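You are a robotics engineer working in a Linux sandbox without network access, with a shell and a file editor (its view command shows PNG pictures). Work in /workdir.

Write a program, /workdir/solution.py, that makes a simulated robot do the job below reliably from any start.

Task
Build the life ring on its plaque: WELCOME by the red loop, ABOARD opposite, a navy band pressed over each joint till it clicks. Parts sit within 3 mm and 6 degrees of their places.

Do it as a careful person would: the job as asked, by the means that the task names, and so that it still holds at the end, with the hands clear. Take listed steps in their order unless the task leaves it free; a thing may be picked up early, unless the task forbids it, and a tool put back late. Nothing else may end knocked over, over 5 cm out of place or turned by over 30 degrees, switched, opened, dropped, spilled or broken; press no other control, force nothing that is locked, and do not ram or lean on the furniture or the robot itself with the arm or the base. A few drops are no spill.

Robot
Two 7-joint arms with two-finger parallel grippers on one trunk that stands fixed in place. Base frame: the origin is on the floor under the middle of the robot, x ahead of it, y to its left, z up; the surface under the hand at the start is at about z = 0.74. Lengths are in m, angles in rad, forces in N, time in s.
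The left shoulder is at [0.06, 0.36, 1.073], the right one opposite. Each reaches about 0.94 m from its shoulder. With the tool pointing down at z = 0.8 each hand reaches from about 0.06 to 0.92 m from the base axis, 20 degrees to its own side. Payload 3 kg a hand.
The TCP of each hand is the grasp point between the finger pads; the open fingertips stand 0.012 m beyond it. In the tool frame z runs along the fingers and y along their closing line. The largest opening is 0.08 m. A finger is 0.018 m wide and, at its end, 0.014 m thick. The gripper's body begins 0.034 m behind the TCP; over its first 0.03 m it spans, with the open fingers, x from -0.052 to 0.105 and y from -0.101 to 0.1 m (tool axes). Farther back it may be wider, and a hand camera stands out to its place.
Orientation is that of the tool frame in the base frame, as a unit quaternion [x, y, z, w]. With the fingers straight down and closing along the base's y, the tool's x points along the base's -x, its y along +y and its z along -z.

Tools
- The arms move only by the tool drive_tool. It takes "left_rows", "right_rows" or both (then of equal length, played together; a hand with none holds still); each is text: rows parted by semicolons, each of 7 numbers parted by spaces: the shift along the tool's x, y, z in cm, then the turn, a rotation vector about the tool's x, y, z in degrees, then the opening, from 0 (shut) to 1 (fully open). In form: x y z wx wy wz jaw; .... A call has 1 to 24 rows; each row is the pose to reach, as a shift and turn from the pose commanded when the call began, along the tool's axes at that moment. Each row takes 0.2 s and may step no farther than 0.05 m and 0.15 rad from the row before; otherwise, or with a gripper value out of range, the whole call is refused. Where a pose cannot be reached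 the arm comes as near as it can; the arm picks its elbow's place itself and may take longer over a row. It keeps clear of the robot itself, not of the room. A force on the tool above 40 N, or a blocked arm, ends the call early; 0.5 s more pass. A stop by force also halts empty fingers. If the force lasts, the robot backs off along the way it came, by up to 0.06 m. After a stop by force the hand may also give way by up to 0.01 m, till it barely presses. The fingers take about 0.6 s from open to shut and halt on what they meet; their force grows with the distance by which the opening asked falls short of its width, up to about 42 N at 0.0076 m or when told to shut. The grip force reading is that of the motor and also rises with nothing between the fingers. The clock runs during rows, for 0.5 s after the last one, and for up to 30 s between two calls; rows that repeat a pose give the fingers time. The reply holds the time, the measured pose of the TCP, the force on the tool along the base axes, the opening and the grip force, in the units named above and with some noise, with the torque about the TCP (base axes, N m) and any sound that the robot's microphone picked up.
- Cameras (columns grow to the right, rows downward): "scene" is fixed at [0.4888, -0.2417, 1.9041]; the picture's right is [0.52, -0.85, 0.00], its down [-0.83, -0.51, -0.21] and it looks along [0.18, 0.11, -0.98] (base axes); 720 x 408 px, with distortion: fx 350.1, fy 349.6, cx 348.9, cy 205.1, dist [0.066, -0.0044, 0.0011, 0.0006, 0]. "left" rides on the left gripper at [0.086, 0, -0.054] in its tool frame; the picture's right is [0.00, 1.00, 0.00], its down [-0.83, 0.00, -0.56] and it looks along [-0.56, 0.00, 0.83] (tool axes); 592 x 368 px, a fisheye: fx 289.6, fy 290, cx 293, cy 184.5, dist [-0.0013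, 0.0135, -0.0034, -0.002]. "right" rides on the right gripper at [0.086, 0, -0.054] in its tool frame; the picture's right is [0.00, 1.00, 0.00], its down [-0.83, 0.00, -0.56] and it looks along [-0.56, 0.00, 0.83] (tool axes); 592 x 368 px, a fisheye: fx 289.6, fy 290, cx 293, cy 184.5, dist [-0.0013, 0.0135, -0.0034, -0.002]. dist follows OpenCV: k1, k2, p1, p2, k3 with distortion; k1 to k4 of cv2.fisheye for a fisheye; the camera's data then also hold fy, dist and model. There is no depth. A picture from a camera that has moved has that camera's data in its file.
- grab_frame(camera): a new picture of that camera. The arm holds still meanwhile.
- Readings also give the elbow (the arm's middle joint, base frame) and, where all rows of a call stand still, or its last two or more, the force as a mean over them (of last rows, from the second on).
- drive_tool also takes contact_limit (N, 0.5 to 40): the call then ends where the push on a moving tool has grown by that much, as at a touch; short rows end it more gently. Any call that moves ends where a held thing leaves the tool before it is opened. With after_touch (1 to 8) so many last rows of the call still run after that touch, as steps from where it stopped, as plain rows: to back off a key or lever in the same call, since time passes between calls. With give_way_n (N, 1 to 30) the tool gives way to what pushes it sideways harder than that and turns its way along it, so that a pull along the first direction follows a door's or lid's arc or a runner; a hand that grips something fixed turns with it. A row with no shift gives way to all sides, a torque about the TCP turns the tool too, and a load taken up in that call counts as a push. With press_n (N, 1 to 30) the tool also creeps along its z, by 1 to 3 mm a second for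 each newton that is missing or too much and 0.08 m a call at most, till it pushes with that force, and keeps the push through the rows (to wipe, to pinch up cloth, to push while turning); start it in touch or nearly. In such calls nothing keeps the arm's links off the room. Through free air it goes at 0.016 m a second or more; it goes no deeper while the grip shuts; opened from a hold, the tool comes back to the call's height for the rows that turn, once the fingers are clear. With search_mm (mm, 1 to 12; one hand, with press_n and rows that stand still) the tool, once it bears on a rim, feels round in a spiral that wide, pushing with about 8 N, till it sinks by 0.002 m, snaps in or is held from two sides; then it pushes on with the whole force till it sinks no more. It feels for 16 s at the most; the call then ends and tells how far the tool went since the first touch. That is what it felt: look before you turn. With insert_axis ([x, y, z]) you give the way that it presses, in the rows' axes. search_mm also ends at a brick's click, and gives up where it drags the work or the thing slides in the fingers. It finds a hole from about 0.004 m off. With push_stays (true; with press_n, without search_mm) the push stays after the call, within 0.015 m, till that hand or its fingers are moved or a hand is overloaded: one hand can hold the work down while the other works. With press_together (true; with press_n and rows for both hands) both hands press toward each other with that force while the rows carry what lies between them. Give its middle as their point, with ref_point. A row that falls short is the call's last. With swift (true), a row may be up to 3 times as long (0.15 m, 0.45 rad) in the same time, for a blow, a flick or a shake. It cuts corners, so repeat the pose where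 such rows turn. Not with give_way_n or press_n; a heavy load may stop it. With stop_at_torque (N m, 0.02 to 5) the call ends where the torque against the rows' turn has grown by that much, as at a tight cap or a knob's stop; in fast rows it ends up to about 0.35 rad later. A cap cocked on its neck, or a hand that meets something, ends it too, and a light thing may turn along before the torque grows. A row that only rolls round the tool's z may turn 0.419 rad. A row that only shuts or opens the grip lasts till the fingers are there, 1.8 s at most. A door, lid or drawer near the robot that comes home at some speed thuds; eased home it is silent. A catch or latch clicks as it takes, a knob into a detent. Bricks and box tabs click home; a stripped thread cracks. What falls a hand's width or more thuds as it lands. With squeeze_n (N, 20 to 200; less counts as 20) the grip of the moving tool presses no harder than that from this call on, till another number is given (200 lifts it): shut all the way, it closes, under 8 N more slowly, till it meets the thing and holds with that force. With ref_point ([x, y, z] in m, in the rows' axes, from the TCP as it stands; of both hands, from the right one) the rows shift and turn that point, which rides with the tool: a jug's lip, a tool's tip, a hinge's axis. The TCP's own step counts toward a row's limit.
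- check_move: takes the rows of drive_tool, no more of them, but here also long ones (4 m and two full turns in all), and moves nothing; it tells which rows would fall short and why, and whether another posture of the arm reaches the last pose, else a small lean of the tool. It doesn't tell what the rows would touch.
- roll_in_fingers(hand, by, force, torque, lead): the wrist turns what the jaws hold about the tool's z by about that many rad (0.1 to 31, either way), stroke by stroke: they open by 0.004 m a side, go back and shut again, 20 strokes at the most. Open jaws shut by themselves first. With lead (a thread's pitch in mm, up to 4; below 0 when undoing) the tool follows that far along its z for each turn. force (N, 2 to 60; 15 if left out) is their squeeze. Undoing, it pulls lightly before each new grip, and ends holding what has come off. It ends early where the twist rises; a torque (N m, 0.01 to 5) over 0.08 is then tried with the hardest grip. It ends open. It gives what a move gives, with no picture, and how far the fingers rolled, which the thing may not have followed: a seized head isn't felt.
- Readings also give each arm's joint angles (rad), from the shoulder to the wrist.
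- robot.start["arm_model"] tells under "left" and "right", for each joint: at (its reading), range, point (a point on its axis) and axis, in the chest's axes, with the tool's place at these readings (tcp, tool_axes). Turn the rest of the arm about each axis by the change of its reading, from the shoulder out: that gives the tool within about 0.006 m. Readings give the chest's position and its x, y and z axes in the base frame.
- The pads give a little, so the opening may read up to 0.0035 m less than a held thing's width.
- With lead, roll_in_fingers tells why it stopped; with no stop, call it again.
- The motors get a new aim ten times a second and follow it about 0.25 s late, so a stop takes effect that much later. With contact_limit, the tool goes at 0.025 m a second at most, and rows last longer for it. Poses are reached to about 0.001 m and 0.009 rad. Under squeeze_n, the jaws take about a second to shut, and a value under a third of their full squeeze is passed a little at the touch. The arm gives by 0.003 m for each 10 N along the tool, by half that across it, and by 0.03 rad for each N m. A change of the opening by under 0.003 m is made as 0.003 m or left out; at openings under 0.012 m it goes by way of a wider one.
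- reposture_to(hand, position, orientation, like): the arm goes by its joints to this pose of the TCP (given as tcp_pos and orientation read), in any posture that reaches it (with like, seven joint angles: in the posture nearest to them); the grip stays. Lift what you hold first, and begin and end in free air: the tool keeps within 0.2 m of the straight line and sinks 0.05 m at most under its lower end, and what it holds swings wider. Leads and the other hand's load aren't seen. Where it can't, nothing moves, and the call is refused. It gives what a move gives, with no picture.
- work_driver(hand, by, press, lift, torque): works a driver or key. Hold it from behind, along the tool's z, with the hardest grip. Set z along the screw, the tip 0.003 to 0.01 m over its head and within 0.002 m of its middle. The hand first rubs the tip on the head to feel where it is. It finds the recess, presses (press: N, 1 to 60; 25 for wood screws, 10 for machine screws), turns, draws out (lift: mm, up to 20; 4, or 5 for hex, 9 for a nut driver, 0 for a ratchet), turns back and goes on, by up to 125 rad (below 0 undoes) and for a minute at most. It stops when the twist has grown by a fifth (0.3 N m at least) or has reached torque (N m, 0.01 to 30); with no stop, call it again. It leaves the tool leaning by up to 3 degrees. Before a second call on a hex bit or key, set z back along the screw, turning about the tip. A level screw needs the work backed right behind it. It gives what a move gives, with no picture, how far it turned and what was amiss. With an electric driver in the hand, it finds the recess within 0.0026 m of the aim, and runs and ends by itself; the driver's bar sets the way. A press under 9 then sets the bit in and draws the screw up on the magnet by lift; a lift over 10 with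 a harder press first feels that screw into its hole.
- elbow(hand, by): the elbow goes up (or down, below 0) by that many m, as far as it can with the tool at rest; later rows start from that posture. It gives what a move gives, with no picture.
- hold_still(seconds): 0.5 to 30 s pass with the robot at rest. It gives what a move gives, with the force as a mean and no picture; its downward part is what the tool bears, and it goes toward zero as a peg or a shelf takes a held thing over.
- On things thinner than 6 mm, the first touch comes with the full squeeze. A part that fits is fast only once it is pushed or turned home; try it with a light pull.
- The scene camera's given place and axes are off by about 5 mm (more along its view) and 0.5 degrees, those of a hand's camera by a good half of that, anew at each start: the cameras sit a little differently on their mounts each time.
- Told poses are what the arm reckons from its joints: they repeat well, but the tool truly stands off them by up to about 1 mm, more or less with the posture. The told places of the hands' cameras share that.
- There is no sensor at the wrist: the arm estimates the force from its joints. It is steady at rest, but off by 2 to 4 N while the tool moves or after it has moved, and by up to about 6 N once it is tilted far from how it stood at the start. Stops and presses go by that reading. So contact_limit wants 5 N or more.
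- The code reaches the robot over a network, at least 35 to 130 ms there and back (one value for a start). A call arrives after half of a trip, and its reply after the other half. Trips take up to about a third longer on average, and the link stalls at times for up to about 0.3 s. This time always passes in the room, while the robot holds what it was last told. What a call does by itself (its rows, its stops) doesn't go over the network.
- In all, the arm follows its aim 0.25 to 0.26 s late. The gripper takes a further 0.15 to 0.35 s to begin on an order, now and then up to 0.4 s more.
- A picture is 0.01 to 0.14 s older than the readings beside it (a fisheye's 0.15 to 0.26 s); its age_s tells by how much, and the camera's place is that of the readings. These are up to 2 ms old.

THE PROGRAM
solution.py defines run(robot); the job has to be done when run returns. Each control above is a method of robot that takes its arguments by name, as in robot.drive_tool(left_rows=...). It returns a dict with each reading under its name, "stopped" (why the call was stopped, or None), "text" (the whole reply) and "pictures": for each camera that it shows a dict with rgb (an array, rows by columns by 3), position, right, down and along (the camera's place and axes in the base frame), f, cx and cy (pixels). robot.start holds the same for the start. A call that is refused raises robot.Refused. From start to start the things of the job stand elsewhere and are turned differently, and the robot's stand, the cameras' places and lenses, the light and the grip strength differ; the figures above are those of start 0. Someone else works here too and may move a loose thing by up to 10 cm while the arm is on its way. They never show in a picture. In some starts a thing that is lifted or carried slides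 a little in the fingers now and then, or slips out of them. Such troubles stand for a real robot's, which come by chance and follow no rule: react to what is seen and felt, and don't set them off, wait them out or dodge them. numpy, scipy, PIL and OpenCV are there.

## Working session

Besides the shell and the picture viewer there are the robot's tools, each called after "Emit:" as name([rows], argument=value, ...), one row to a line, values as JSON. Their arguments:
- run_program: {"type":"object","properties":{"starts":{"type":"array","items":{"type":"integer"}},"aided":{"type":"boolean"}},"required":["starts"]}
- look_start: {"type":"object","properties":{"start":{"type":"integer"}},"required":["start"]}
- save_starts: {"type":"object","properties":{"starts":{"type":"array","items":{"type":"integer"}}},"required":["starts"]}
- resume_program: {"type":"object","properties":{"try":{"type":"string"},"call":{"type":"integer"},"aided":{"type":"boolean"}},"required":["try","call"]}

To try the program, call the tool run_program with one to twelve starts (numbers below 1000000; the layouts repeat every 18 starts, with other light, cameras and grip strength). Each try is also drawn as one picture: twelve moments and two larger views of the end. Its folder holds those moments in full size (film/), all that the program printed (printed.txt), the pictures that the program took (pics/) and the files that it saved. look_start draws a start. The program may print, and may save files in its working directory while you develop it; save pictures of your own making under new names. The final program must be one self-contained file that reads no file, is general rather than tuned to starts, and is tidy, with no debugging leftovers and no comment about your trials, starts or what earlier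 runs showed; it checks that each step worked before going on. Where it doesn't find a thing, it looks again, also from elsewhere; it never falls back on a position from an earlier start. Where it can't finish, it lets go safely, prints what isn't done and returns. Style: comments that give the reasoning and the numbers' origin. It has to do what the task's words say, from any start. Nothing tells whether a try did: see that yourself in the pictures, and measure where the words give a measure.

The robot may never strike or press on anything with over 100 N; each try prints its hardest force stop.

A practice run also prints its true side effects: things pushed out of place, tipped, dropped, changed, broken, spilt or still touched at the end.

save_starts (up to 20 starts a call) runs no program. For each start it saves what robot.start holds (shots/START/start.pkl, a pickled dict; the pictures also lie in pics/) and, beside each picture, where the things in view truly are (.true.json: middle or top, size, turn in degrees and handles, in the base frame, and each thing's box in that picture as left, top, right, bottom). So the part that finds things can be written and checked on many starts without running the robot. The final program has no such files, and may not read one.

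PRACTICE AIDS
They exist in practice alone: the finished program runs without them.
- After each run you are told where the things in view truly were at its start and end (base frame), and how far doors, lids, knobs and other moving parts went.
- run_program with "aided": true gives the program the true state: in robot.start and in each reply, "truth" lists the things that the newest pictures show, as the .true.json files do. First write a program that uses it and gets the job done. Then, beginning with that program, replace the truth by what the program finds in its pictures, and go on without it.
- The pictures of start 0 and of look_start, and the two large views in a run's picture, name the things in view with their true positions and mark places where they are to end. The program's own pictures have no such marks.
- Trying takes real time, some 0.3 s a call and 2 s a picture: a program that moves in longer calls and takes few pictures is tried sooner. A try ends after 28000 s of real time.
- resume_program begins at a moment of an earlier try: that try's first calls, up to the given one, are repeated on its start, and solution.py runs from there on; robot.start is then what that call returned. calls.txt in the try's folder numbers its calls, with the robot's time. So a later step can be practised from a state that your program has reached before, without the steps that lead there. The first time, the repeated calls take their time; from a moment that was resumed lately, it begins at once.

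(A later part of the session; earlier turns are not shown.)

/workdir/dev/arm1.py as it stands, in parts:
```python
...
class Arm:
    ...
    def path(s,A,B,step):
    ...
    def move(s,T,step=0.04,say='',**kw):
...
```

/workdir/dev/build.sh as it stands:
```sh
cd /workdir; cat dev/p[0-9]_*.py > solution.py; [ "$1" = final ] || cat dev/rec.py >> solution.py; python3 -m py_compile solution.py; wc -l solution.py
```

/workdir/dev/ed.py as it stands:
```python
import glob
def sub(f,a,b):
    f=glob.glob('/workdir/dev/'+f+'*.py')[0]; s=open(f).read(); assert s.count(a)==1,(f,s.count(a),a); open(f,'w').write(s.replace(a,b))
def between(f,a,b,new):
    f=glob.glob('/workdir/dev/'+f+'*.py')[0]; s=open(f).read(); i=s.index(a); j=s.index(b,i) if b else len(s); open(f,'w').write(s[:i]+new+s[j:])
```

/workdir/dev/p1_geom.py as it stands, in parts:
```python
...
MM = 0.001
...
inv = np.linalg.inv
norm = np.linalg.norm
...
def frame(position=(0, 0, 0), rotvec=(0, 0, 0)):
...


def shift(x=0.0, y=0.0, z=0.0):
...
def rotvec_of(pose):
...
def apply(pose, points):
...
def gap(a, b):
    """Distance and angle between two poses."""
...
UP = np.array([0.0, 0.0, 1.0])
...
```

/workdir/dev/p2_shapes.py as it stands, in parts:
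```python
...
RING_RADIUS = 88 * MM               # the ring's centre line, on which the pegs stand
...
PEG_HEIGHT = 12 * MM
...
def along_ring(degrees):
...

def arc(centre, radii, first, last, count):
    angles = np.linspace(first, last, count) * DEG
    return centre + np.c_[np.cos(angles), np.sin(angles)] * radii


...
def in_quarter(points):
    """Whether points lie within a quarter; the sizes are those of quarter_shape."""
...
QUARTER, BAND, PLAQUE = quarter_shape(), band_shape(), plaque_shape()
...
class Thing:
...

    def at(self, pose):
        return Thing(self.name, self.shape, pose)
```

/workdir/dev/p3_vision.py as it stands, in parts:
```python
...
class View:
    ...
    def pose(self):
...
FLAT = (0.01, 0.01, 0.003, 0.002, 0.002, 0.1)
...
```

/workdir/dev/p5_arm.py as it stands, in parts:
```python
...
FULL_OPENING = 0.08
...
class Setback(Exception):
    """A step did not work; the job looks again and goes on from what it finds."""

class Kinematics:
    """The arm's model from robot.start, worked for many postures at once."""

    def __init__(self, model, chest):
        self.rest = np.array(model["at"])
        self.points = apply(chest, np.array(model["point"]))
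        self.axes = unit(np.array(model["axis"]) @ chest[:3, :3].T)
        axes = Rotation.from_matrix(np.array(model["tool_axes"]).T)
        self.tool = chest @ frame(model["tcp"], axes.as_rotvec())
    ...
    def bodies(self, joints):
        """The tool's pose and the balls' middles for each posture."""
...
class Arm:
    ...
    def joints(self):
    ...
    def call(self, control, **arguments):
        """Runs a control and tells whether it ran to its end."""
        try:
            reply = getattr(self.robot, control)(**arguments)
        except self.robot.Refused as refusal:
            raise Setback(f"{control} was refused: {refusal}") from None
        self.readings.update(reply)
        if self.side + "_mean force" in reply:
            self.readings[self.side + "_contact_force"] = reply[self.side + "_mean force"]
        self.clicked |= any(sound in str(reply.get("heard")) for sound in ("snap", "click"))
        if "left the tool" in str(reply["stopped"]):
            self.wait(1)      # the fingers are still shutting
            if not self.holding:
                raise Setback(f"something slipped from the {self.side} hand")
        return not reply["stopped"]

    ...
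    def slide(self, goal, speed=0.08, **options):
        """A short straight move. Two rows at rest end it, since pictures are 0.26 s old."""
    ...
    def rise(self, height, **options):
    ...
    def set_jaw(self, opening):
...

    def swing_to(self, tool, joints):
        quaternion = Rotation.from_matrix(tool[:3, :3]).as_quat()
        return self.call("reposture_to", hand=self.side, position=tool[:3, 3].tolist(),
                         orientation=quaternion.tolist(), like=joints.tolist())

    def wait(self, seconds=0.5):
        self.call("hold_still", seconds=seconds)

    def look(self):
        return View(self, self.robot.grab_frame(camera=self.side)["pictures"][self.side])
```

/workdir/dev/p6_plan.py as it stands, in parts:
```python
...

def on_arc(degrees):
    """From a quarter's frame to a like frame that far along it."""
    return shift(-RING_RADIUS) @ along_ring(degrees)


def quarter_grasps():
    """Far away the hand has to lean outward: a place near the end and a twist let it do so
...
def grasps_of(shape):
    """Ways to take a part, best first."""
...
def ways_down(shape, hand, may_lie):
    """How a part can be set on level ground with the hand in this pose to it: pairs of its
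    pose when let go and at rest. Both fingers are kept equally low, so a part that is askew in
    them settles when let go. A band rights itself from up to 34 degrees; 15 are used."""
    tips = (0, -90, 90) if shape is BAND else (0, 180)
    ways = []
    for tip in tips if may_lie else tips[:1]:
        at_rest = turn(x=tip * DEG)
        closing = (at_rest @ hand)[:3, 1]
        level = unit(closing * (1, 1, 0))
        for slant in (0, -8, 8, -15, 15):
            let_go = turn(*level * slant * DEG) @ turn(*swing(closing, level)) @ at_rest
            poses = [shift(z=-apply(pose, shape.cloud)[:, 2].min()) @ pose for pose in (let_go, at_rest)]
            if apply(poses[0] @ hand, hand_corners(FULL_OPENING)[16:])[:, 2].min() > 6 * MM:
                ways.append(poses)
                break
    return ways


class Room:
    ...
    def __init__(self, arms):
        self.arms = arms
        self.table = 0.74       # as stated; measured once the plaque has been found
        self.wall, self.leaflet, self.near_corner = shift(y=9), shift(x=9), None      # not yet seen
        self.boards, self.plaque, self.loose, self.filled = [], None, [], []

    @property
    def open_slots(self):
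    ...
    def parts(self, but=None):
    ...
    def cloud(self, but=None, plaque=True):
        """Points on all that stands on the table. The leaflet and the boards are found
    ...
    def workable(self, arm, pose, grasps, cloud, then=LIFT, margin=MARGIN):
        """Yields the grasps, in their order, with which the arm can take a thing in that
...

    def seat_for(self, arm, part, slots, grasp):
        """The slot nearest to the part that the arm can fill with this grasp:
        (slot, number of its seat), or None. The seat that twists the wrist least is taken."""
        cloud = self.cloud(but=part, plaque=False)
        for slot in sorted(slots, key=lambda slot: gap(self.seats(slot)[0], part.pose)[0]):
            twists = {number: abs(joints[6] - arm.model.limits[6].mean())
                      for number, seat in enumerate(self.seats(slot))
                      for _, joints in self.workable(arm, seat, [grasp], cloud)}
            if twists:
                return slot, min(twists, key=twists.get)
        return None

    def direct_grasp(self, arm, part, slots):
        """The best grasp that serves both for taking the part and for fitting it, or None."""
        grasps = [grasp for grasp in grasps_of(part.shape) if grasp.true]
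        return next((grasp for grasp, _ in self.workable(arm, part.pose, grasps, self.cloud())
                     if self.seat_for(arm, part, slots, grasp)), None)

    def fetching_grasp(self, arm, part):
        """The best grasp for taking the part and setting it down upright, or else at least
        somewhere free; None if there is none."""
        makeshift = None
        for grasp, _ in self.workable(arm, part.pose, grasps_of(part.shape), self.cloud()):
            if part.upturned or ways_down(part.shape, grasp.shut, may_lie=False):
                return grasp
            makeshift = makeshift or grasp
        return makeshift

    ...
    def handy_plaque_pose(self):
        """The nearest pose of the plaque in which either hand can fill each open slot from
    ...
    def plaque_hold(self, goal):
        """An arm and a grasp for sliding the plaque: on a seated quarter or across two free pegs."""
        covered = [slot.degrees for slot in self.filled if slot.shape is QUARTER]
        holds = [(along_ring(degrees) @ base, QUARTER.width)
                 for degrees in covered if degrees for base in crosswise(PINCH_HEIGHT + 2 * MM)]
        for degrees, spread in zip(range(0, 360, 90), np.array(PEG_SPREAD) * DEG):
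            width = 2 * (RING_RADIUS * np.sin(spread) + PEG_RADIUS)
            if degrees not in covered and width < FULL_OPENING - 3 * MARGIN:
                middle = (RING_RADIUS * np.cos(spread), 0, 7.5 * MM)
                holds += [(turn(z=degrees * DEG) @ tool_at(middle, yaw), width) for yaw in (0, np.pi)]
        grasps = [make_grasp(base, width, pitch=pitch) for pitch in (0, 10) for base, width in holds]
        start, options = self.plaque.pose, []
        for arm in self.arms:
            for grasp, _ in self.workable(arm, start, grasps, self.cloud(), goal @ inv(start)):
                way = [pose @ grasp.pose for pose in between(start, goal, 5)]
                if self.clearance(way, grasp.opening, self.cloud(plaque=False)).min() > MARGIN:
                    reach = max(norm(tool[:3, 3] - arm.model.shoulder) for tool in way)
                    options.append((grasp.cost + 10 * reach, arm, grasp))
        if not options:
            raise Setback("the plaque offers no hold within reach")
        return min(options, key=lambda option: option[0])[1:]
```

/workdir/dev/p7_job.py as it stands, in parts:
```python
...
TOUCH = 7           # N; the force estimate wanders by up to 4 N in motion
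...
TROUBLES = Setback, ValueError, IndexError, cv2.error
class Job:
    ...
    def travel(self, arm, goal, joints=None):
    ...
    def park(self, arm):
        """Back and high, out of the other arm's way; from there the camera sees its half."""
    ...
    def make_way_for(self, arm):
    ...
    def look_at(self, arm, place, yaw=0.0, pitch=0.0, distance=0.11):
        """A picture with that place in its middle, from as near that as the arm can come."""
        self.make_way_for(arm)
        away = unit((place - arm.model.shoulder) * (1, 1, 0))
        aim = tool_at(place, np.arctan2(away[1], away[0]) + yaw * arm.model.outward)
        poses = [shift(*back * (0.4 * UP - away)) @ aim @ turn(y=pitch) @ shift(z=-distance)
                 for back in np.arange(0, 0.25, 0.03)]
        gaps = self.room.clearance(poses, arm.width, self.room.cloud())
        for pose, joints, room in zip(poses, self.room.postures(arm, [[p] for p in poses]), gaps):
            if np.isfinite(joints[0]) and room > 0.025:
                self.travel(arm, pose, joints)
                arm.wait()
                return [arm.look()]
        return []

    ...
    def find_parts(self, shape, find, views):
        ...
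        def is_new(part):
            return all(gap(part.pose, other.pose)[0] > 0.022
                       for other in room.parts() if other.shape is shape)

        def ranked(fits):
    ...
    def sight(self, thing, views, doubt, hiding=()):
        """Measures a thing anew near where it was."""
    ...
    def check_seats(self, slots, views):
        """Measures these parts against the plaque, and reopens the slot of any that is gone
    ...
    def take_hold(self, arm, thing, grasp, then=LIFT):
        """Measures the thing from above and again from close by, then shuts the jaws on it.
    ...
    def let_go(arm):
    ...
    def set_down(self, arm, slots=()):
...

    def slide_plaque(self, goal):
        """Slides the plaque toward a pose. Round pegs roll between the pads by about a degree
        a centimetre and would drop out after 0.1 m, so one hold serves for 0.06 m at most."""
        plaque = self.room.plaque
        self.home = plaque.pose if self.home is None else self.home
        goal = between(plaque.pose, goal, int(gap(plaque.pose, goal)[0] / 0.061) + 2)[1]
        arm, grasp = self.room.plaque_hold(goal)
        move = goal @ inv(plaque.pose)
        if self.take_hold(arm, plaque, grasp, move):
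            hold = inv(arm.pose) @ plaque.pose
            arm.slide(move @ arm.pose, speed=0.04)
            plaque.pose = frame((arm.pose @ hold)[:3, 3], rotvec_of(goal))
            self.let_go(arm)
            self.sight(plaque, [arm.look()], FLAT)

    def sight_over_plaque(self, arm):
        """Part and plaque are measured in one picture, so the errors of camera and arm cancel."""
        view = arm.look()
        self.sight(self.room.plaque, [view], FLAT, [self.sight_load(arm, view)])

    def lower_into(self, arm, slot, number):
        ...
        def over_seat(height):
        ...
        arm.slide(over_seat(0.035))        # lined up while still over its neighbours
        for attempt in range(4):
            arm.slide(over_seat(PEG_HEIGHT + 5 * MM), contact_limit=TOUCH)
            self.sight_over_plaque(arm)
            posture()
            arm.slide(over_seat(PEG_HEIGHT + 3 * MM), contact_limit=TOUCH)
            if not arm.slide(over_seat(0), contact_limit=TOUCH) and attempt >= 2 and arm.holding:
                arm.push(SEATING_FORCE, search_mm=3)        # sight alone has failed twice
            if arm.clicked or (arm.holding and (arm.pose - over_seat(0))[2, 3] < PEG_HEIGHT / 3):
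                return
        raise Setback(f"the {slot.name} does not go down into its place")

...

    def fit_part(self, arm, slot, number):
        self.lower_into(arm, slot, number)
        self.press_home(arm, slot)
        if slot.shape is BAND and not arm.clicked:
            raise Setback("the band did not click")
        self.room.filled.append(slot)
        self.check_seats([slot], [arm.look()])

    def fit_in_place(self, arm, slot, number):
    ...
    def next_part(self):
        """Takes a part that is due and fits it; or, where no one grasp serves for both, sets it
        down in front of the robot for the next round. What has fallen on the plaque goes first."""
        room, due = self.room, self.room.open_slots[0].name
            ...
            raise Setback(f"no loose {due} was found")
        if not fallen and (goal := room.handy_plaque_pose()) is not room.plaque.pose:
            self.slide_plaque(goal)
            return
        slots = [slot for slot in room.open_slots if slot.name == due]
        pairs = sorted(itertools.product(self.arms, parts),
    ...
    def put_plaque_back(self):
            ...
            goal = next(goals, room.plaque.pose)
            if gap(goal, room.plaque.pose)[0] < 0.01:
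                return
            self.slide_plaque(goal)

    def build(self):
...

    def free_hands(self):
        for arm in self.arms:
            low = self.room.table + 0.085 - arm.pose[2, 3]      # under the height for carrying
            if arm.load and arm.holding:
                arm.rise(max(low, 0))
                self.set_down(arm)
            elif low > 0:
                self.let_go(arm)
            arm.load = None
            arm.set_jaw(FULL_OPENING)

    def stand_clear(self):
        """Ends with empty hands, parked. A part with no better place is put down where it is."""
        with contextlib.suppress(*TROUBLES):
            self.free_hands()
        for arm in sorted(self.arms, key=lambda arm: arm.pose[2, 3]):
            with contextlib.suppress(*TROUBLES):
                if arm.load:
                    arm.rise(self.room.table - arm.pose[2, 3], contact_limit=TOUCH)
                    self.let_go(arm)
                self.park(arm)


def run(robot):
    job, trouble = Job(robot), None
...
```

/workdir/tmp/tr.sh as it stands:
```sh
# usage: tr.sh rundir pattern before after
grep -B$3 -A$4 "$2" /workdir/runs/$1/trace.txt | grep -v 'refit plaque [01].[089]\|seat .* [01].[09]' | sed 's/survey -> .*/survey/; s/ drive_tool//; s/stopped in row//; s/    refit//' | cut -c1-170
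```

```bash
cd /workdir; cat > tmp/e.py <<'E'
import sys; sys.path.insert(0,'/workdir/dev')
from ed import *
between('p5','    def swing_to','    def wait','''    def swing_to(self, tool, joints):
        """Goes by the joints. A wide swing that the robot refuses is made in two halves."""
        quaternion = Rotation.from_matrix(tool[:3, :3]).as_quat()
        try:
            return self.call("reposture_to", hand=self.side, position=tool[:3, 3].tolist(),
                             orientation=quaternion.tolist(), like=joints.tolist())
        except Refusal:
            if abs(joints - self.joints).max() < 0.8:
                raise
        halfway = (self.joints + joints) / 2
        (midway,), _ = self.model.bodies(halfway)
        return self.swing_to(midway, halfway) and self.swing_to(tool, joints)

''')
sub('p5','''class Kinematics:''','''class Refusal(Setback):
    """The robot would not make a move."""


class Kinematics:''')
sub('p5','raise Setback(f"{control} was refused','raise Refusal(f"{control} was refused')
sub('p2','''    def at(self, pose):
        return Thing(self.name, self.shape, pose)
''','''    def at(self, pose):
        return Thing(self.name, self.shape, pose)

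    def overlaps(self, other):
        """Whether two parts of a kind claim the same space, so that only one can be real."""
        if self.shape is not other.shape:
            return False
        if self.shape is BAND:
            return norm(self.cloud.mean(axis=0) - other.cloud.mean(axis=0)) < 0.018
        core = np.array([on_arc(angle)[:3, 3] + 0.014 * UP for angle in range(-35, 36, 10)])
        return in_quarter(apply(inv(other.pose) @ self.pose, core)).any()
''')
sub('p6','''def on_arc(degrees):
    """From a quarter's frame to a like frame that far along it."""
    return shift(-RING_RADIUS) @ along_ring(degrees)


''','')
sub('p2','''def arc(centre''','''def on_arc(degrees):
    """From a quarter's frame to a like frame that far along it."""
    return shift(-RING_RADIUS) @ along_ring(degrees)


def arc(centre''')
sub('p7','''            return all(gap(part.pose, other.pose)[0] > 0.022
                       for other in room.parts() if other.shape is shape)
''','''            return not any(map(part.overlaps, room.parts()))
''')
sub('p6','tips = (0, -90, 90) if shape is BAND','tips = (0, -90, 90, 180) if shape is BAND')
sub('p6','''        self.boards, self.plaque, self.loose, self.filled = [], None, [], []
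''','''        self.boards, self.plaque, self.loose, self.filled = [], None, [], []
        self.tried = []         # where a hand has reached for something since a part was fitted
''')
sub('p6','''    def seat_for(self''','''    def untried(self, thing, grasps):
        """Those of the grasps that have not come to nothing twice already."""
        tools, tries = thing.pose @ np.array([grasp.pose for grasp in grasps]), np.zeros(len(grasps))
        for tool in self.tried:
            tries += np.all(abs(tools - tool) < (0.17, 0.17, 0.17, 0.008), axis=(1, 2))
        return list(itertools.compress(grasps, tries < 2))

    def seat_for(self''')
sub('p6','''        grasps = [grasp for grasp in grasps_of(part.shape) if grasp.true]
''','''        grasps = self.untried(part, [grasp for grasp in grasps_of(part.shape) if grasp.true])
''')
sub('p6','''        makeshift = None
        for grasp, _ in self.workable(arm, part.pose, grasps_of(part.shape), self.cloud()):''','''        grasps, makeshift = self.untried(part, grasps_of(part.shape)), None
        for grasp, _ in self.workable(arm, part.pose, grasps, self.cloud()):''')
sub('p6','''"""An arm and a grasp for sliding the plaque: on a seated quarter or across two free pegs."""''','''"""An arm and a grasp for sliding the plaque, on a seated quarter or across two free
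        pegs; None if there is no such hold within reach."""''')
sub('p6','''        start, options = self.plaque.pose, []
''','''        start, grasps, options = self.plaque.pose, self.untried(self.plaque, grasps), []
''')
sub('p6','''        if not options:
            raise Setback("the plaque offers no hold within reach")
        return min(options, key=lambda option: option[0])[1:]''','''        return min(options, key=lambda option: option[0])[1:] if options else None''')
sub('p7','''        self.make_way_for(arm)
        arm.set_jaw(grasp.opening)
        self.travel(arm, thing.pose''','''        room.tried.append(thing.pose @ grasp.pose)
        self.make_way_for(arm)
        arm.set_jaw(grasp.opening)
        self.travel(arm, thing.pose''')
between('p7','    def slide_plaque','    def sight_over_plaque','''    def slide_plaque(self, goal):
        """Slides the plaque toward a pose; returns False if it offers no hold for that.
        Round pegs roll between the pads by about a degree a centimetre and would drop out
        after 0.1 m, so one hold serves for 0.06 m at most."""
        plaque = self.room.plaque
        goal = between(plaque.pose, goal, int(gap(plaque.pose, goal)[0] / 0.061) + 2)[1]
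        if not (hold := self.room.plaque_hold(goal)):
            return False
        (arm, grasp), move = hold, goal @ inv(plaque.pose)
        if self.take_hold(arm, plaque, grasp, move):
            self.home = plaque.pose if self.home is None else self.home
            in_hand = inv(arm.pose) @ plaque.pose
            arm.slide(move @ arm.pose, speed=0.04)
            plaque.pose = frame((arm.pose @ in_hand)[:3, 3], rotvec_of(goal))
            self.let_go(arm)
            self.sight(plaque, [arm.look()], FLAT)
        return True

''')
sub('p7','''        if not fallen and (goal := room.handy_plaque_pose()) is not room.plaque.pose:
            self.slide_plaque(goal)
            return
''','''        goal = room.plaque.pose if fallen else room.handy_plaque_pose()
        if goal is not room.plaque.pose and self.slide_plaque(goal):
            return
''')
sub('p7','''            if gap(goal, room.plaque.pose)[0] < 0.01:
                return
            self.slide_plaque(goal)
''','''            if gap(goal, room.plaque.pose)[0] < 0.01 or not self.slide_plaque(goal):
                return
''')
sub('p7','''            if arm.clicked or (arm.holding and (arm.pose - over_seat(0))[2, 3] < PEG_HEIGHT / 3):''','''            # On top of the pegs it stops 12 mm short; with a finger on the loop's block, up to 6.
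            if arm.clicked or (arm.holding and (arm.pose - over_seat(0))[2, 3] < 6.5 * MM):''')
s=open('/workdir/dev/p7_job.py').read()
s=s.replace('''        self.room.filled.append(slot)
        self.check_seats([slot], [arm.look()])
''','''        self.count_as_fitted(arm, slot)
'''); open('/workdir/dev/p7_job.py','w').write(s)
sub('p7','''    def fit_part(self''','''    def count_as_fitted(self, arm, slot):
        self.room.filled.append(slot)
        self.check_seats([slot], [arm.look()])
        self.room.tried = []

    def fit_part(self''')
between('p7','    def free_hands','def run(robot)','''    def free_hands(self):
        """A held part is set down in a free place or, failing that, right where it is."""
        carrying = self.room.table + 0.085
        for arm in self.arms:
            with contextlib.suppress(*TROUBLES):
                if arm.load and arm.holding:
                    arm.rise(max(carrying - arm.pose[2, 3], 0))
                    self.set_down(arm)
            if arm.load and arm.holding:
                arm.rise(self.room.table - arm.pose[2, 3], contact_limit=TOUCH)
            if arm.holding or arm.pose[2, 3] < carrying:
                self.let_go(arm)
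            arm.load = None
            arm.set_jaw(FULL_OPENING)

    def stand_clear(self):
        with contextlib.suppress(*TROUBLES):
            self.free_hands()
        for arm in sorted(self.arms, key=lambda arm: arm.pose[2, 3]):
            with contextlib.suppress(*TROUBLES):
                self.park(arm)


''')
E
python3 tmp/e.py; sh dev/build.sh; grep -n "self.home" dev/p7_job.py
```

```text
1883 solution.py
20:        self.home = None        # where the plaque stood before the robot first slid it
308:            self.home = plaque.pose if self.home is None else self.home
442:        for _ in range(0 if self.home is None else 8):
443:            goals = filter(room.plaque_can_slide, between(self.home, room.plaque.pose, 12))
```

```bash
cd /workdir; sh dev/build.sh; cat dev/resume.py >> solution.py; echo "_resume('019_start34',[0,1,2,3,5,6])" >> solution.py
```

```text
1883 solution.py
```

Emit:
resume_program(try="019_start34", call=321, aided=true)

```text
start 34: the program ran to its end; ended at 857 s after 224 calls; force stops 0; side effects: none; picture: runs/022_start34/film.png
truly, at the start (base frame, m): round plaque middle [0.663, -0.033, 0.753], turned 85.0 degrees; welcome ring quarter middle [0.814, 0.41, 0.763], turned -165.0 degrees; aboard ring quarter middle [0.634, 0.424, 0.763], turned 177.0 degrees; plain ring quarter middle [0.674, -0.348, 0.763], turned -179.0 degrees; plain ring quarter middle [0.604, -0.466, 0.763], turned 3.0 degrees; navy band middle [0.833, 0.256, 0.765], turned 97.0 degrees; navy band middle [0.695, 0.234, 0.765], turned -48.0 degrees; navy band middle [0.841, -0.294, 0.765], turned -99.0 degrees; navy band middle [0.62, -0.258, 0.765], turned -155.0 degrees; life ring parts board middle [0.726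, -0.361, 0.744], turned -90.0 degrees; life ring parts board middle [0.718, 0.336, 0.744], turned -82.0 degrees
truly, at the end (base frame, m): round plaque middle [0.592, 0.012, 0.753], turned 83.0 degrees; welcome ring quarter middle [0.531, 0.019, 0.768], turned 83.0 degrees; aboard ring quarter middle [0.688, 0.0, 0.768], turned -97.0 degrees; plain ring quarter middle [0.62, 0.088, 0.768], turned -8.0 degrees; plain ring quarter middle [0.6, -0.069, 0.768], turned 173.0 degrees; navy band middle [0.556, 0.078, 0.77], turned -98.0 degrees; navy band middle [0.679, 0.063, 0.77], turned -7.0 degrees; navy band middle [0.541, -0.045, 0.77], turned 173.0 degrees; navy band middle [0.664, -0.059, 0.77], turned -98.0 degrees; life ring parts board middle [0.718, 0.336, 0.744], turned -82.0 degrees; life ring parts board middle [0.726, -0.361, 0.744], turned -90.0 degrees
Looking again: something slipped from the right hand.
The life ring is built, and all its parts were seen in their places.
```

```bash
cd /workdir; sh tmp/tr.sh 022_start34 'take_hold' 0 100 | head -70
```

```text
[51 570s] take_hold right band cost 14.2
 band 0.90 d=[0.5, -0.0, -0.6, -0.1, 0.0, -0.6] [578.9, -7.5, 785.8] [-8.6, 0.1, -161.7]
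 band 0.92 d=[-0.2, 0.2, -0.3, -0.4, -0.1, 0.1] [578.8, -7.7, 786.2] [-8.7, 0.5, -161.8]
 band(held) 0.98 d=[-1.0, -0.1, -1.5, -2.0, 8.0, -0.7] 
[61 587s] set_down right 
  [64 593s]  5 (right hand): TOUCH 
[66 597s] take_hold left band cost 0.0
 band 0.98 d=[-0.6, -0.9, 0.8, -0.7, 1.3, 0.1] [832.5, 255.7, 750.1] [-0.6, 0.3, 142.2]
 band 1.00 d=[0.3, -0.1, -0.3, 0.1, -0.3, 0.2] [832.3, 256.0, 749.8] [-0.3, 0.4, 142.4]
 band(held) 1.00 d=[0.7, 0.4, 0.4, 0.9, -0.0, 0.1] 
[77 615s] fit_part left band  315
 band(held) 0.89 d=[0.0, 0.1, -0.0, 0.2, -0.0, -0.0] 
 band(held) 0.91 d=[-0.0, -0.1, -0.1, -0.0, -0.0, 0.1] 
  [85 628s]  3 (left hand): TOUCH 
  [86 631s]  {'heard': 'snap'}
[90 635s] take_hold right band cost 10.0
 band 1.00 d=[4.9, -0.7, -0.0, -1.3, 8.9, 1.0] [423.9, -96.9, 772.0] [8.9, 1.2, -151.1]
 band 1.00 d=[-0.1, -0.0, 0.0, 0.2, 0.0, 0.2] [423.8, -97.0, 771.9] [9.0, 1.0, -151.3]
 band(held) 0.88 d=[-0.3, 0.1, -1.2, 0.0, 0.0, -0.1] 
[101 654s] set_down right 
  [103 662s]  5 (right hand): TOUCH 
[105 665s] take_hold right band cost 4.0
 band 0.94 d=[0.5, 0.0, -4.4, 0.5, 1.0, 0.5] [418.2, -95.9, 753.2] [0.5, 89.4, 165.9]
 band 0.93 d=[-0.1, -1.0, -0.9, -1.2, 4.2, -0.2] [417.6, -95.2, 752.2] [0.2, 89.2, 51.0]
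 band(held) 0.92 d=[-1.1, 0.1, 1.9, -1.0, 2.4, 0.4] 
[115 680s] set_down right 
  [117 687s]  4 (right hand): TOUCH 
[119 691s] take_hold right band cost 0.0
 band 0.89 d=[3.7, 2.9, 0.5, -0.2, 0.9, 3.0] [421.7, -95.7, 740.8] [-0.9, -0.2, 33.0]
 band 0.88 d=[0.4, 0.2, 0.1, 0.7, 0.3, 0.0] [421.9, -95.3, 740.9] [-1.2, 0.6, 33.0]
 band(held) 1.00 d=[0.4, -0.6, -0.5, -0.0, -0.0, 0.3] 
[129 706s] fit_part right band  45
  [130 708s reposture_to] stopped (right hand): the held thing left the tool 
Looking again: something slipped from the right hand.
[159 742s] survey
[159 742s] take_hold right band cost 10.0
 band 0.92 d=[0.7, -0.0, -0.2, 1.1, 0.3, 0.5] [500.6, -221.9, 771.5] [-8.2, 0.8, -118.6]
 band 0.88 d=[-0.2, -0.1, -0.3, 0.2, 0.5, -0.0] [500.5, -222.0, 771.9] [-7.8, 0.6, -118.6]
 band(held) 0.61 d=[0.1, -2.5, 1.4, 3.3, -0.2, -3.7] 
[169 766s] set_down right 
[173 778s] take_hold right band cost 4.4
 band 0.98 d=[-1.9, 0.7, -13.0, 0.3, 2.8, -0.1] [487.8, -255.1, 753.9] [-0.1, 89.7, -92.5]
 band 0.92 d=[0.1, 0.4, -0.3, 2.2, 0.3, -0.1] [487.6, -255.0, 754.3] [-0.3, 87.5, -110.7]
 band(held) 1.00 d=[0.5, -0.1, 0.5, -2.8, -0.1, -0.1] 
[184 794s] set_down right 
  [refused] reposture_to it found no way there; nothing moved
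  [188 802s]  5 (right hand): TOUCH 
[190 806s] take_hold right band cost 0.0
 band 0.98 d=[-0.1, -2.1, 0.4, 0.5, 0.4, 0.7] [501.9, -259.0, 740.7] [-0.4, 0.5, 120.7]
 band 0.98 d=[0.0, 0.2, 0.1, 0.2, -0.3, -0.0] [501.6, -259.1, 740.9] [-0.1, 0.7, 120.6]
 band(held) 1.00 d=[0.2, -0.4, 0.1, -0.3, 0.0, -0.1] 
[200 820s] fit_part right band  45
 band(held) 0.98 d=[-0.0, -0.0, -0.0, 0.1, 0.0, 0.1] 
 band(held) 0.98 d=[0.0, -0.0, 0.0, -0.1, -0.0, -0.2] 
  [208 830s]  3 (right hand): TOUCH 
  [209 832s]  {'heard': 'snap'}
The life ring is built, and all its parts were seen in their places.
```

```bash
cd /workdir; for d in runs/019_*; do echo -n "$d: "; grep "seat.* n3" $d/trace.txt | tail -8 | awk '{printf "%s/%s/%s ",$(NF-2),$(NF-1),$NF}' | sed 's/mm//g; s/deg//g'; echo -n " snaps "; grep -c snap $d/trace.txt; done; sh dev/build.sh
```

```text
runs/019_start26: 1.00/0.6/0.6 0.99/0.8/0.4 1.00/0.7/0.5 1.00/0.4/0.2 0.99/0.6/0.3 0.93/0.2/0.1 0.95/1.0/0.4 0.99/0.7/0.3  snaps 4
runs/019_start27: 1.00/1.0/0.4 1.00/1.6/0.8 0.99/0.6/0.3 1.00/1.4/0.7 0.93/2.5/2.0 0.98/1.3/0.9 0.98/1.3/1.0 0.99/1.5/0.9  snaps 4
runs/019_start28: 1.00/0.7/0.7 1.00/1.5/0.8 0.99/1.0/0.4 1.00/0.8/0.6 0.97/0.9/0.5 0.98/1.0/1.0 0.90/1.0/0.7 0.88/1.9/0.9  snaps 4
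runs/019_start29: 0.99/1.0/0.5 1.00/1.8/0.9 0.99/0.9/0.4 0.99/1.5/1.0 0.99/0.9/1.0 0.95/1.3/1.9 0.96/2.7/2.7 0.93/1.2/0.8  snaps 4
runs/019_start30: 1.00/0.5/0.8 1.00/0.8/0.8 0.98/0.8/0.4 1.00/0.7/1.1 0.95/0.7/0.7 0.99/1.8/1.1 0.97/1.1/0.4 0.95/0.8/0.5  snaps 4
runs/019_start31: 1.00/0.8/0.4 1.00/1.4/0.8 1.00/0.9/0.5 1.00/1.6/0.8 0.96/2.2/1.6 0.97/0.8/0.5 0.98/1.8/2.0 0.98/1.3/1.0  snaps 4
runs/019_start32: 1.00/0.6/0.4 1.00/1.1/0.6 0.99/0.4/0.3 1.00/0.9/0.4 0.98/1.9/1.0 0.99/1.6/1.9 0.96/0.6/1.3 0.97/0.5/0.9  snaps 4
runs/019_start33: 1.00/0.7/0.5 1.00/1.3/0.8 1.00/0.7/0.5 1.00/1.2/0.7 0.99/1.3/0.5 0.99/0.8/0.7 0.97/1.2/0.3 1.00/2.0/1.7  snaps 4
runs/019_start34: 1.00/0.5/0.5 0.99/0.6/0.6 0.99/0.8/0.5 1.00/1.0/0.4  snaps 2
runs/019_start35: 0.98/0.6/0.5 0.93/0.7/0.6 0.98/0.4/0.8 0.99/0.3/0.6  snaps 1
runs/019_start36: 1.00/0.8/0.5 0.99/1.2/0.6 1.00/1.4/0.8 1.00/1.1/0.6 0.98/0.5/0.9 0.98/0.8/0.8 0.95/2.0/1.6 0.93/2.0/1.1  snaps 4
runs/019_start37: 1.00/0.5/0.9 1.00/0.7/1.3 0.99/0.7/0.6 1.00/0.4/0.5 0.95/1.1/0.6 0.99/1.3/1.4 0.99/1.1/0.5 0.97/1.4/0.7  snaps 4
1883 solution.py
```

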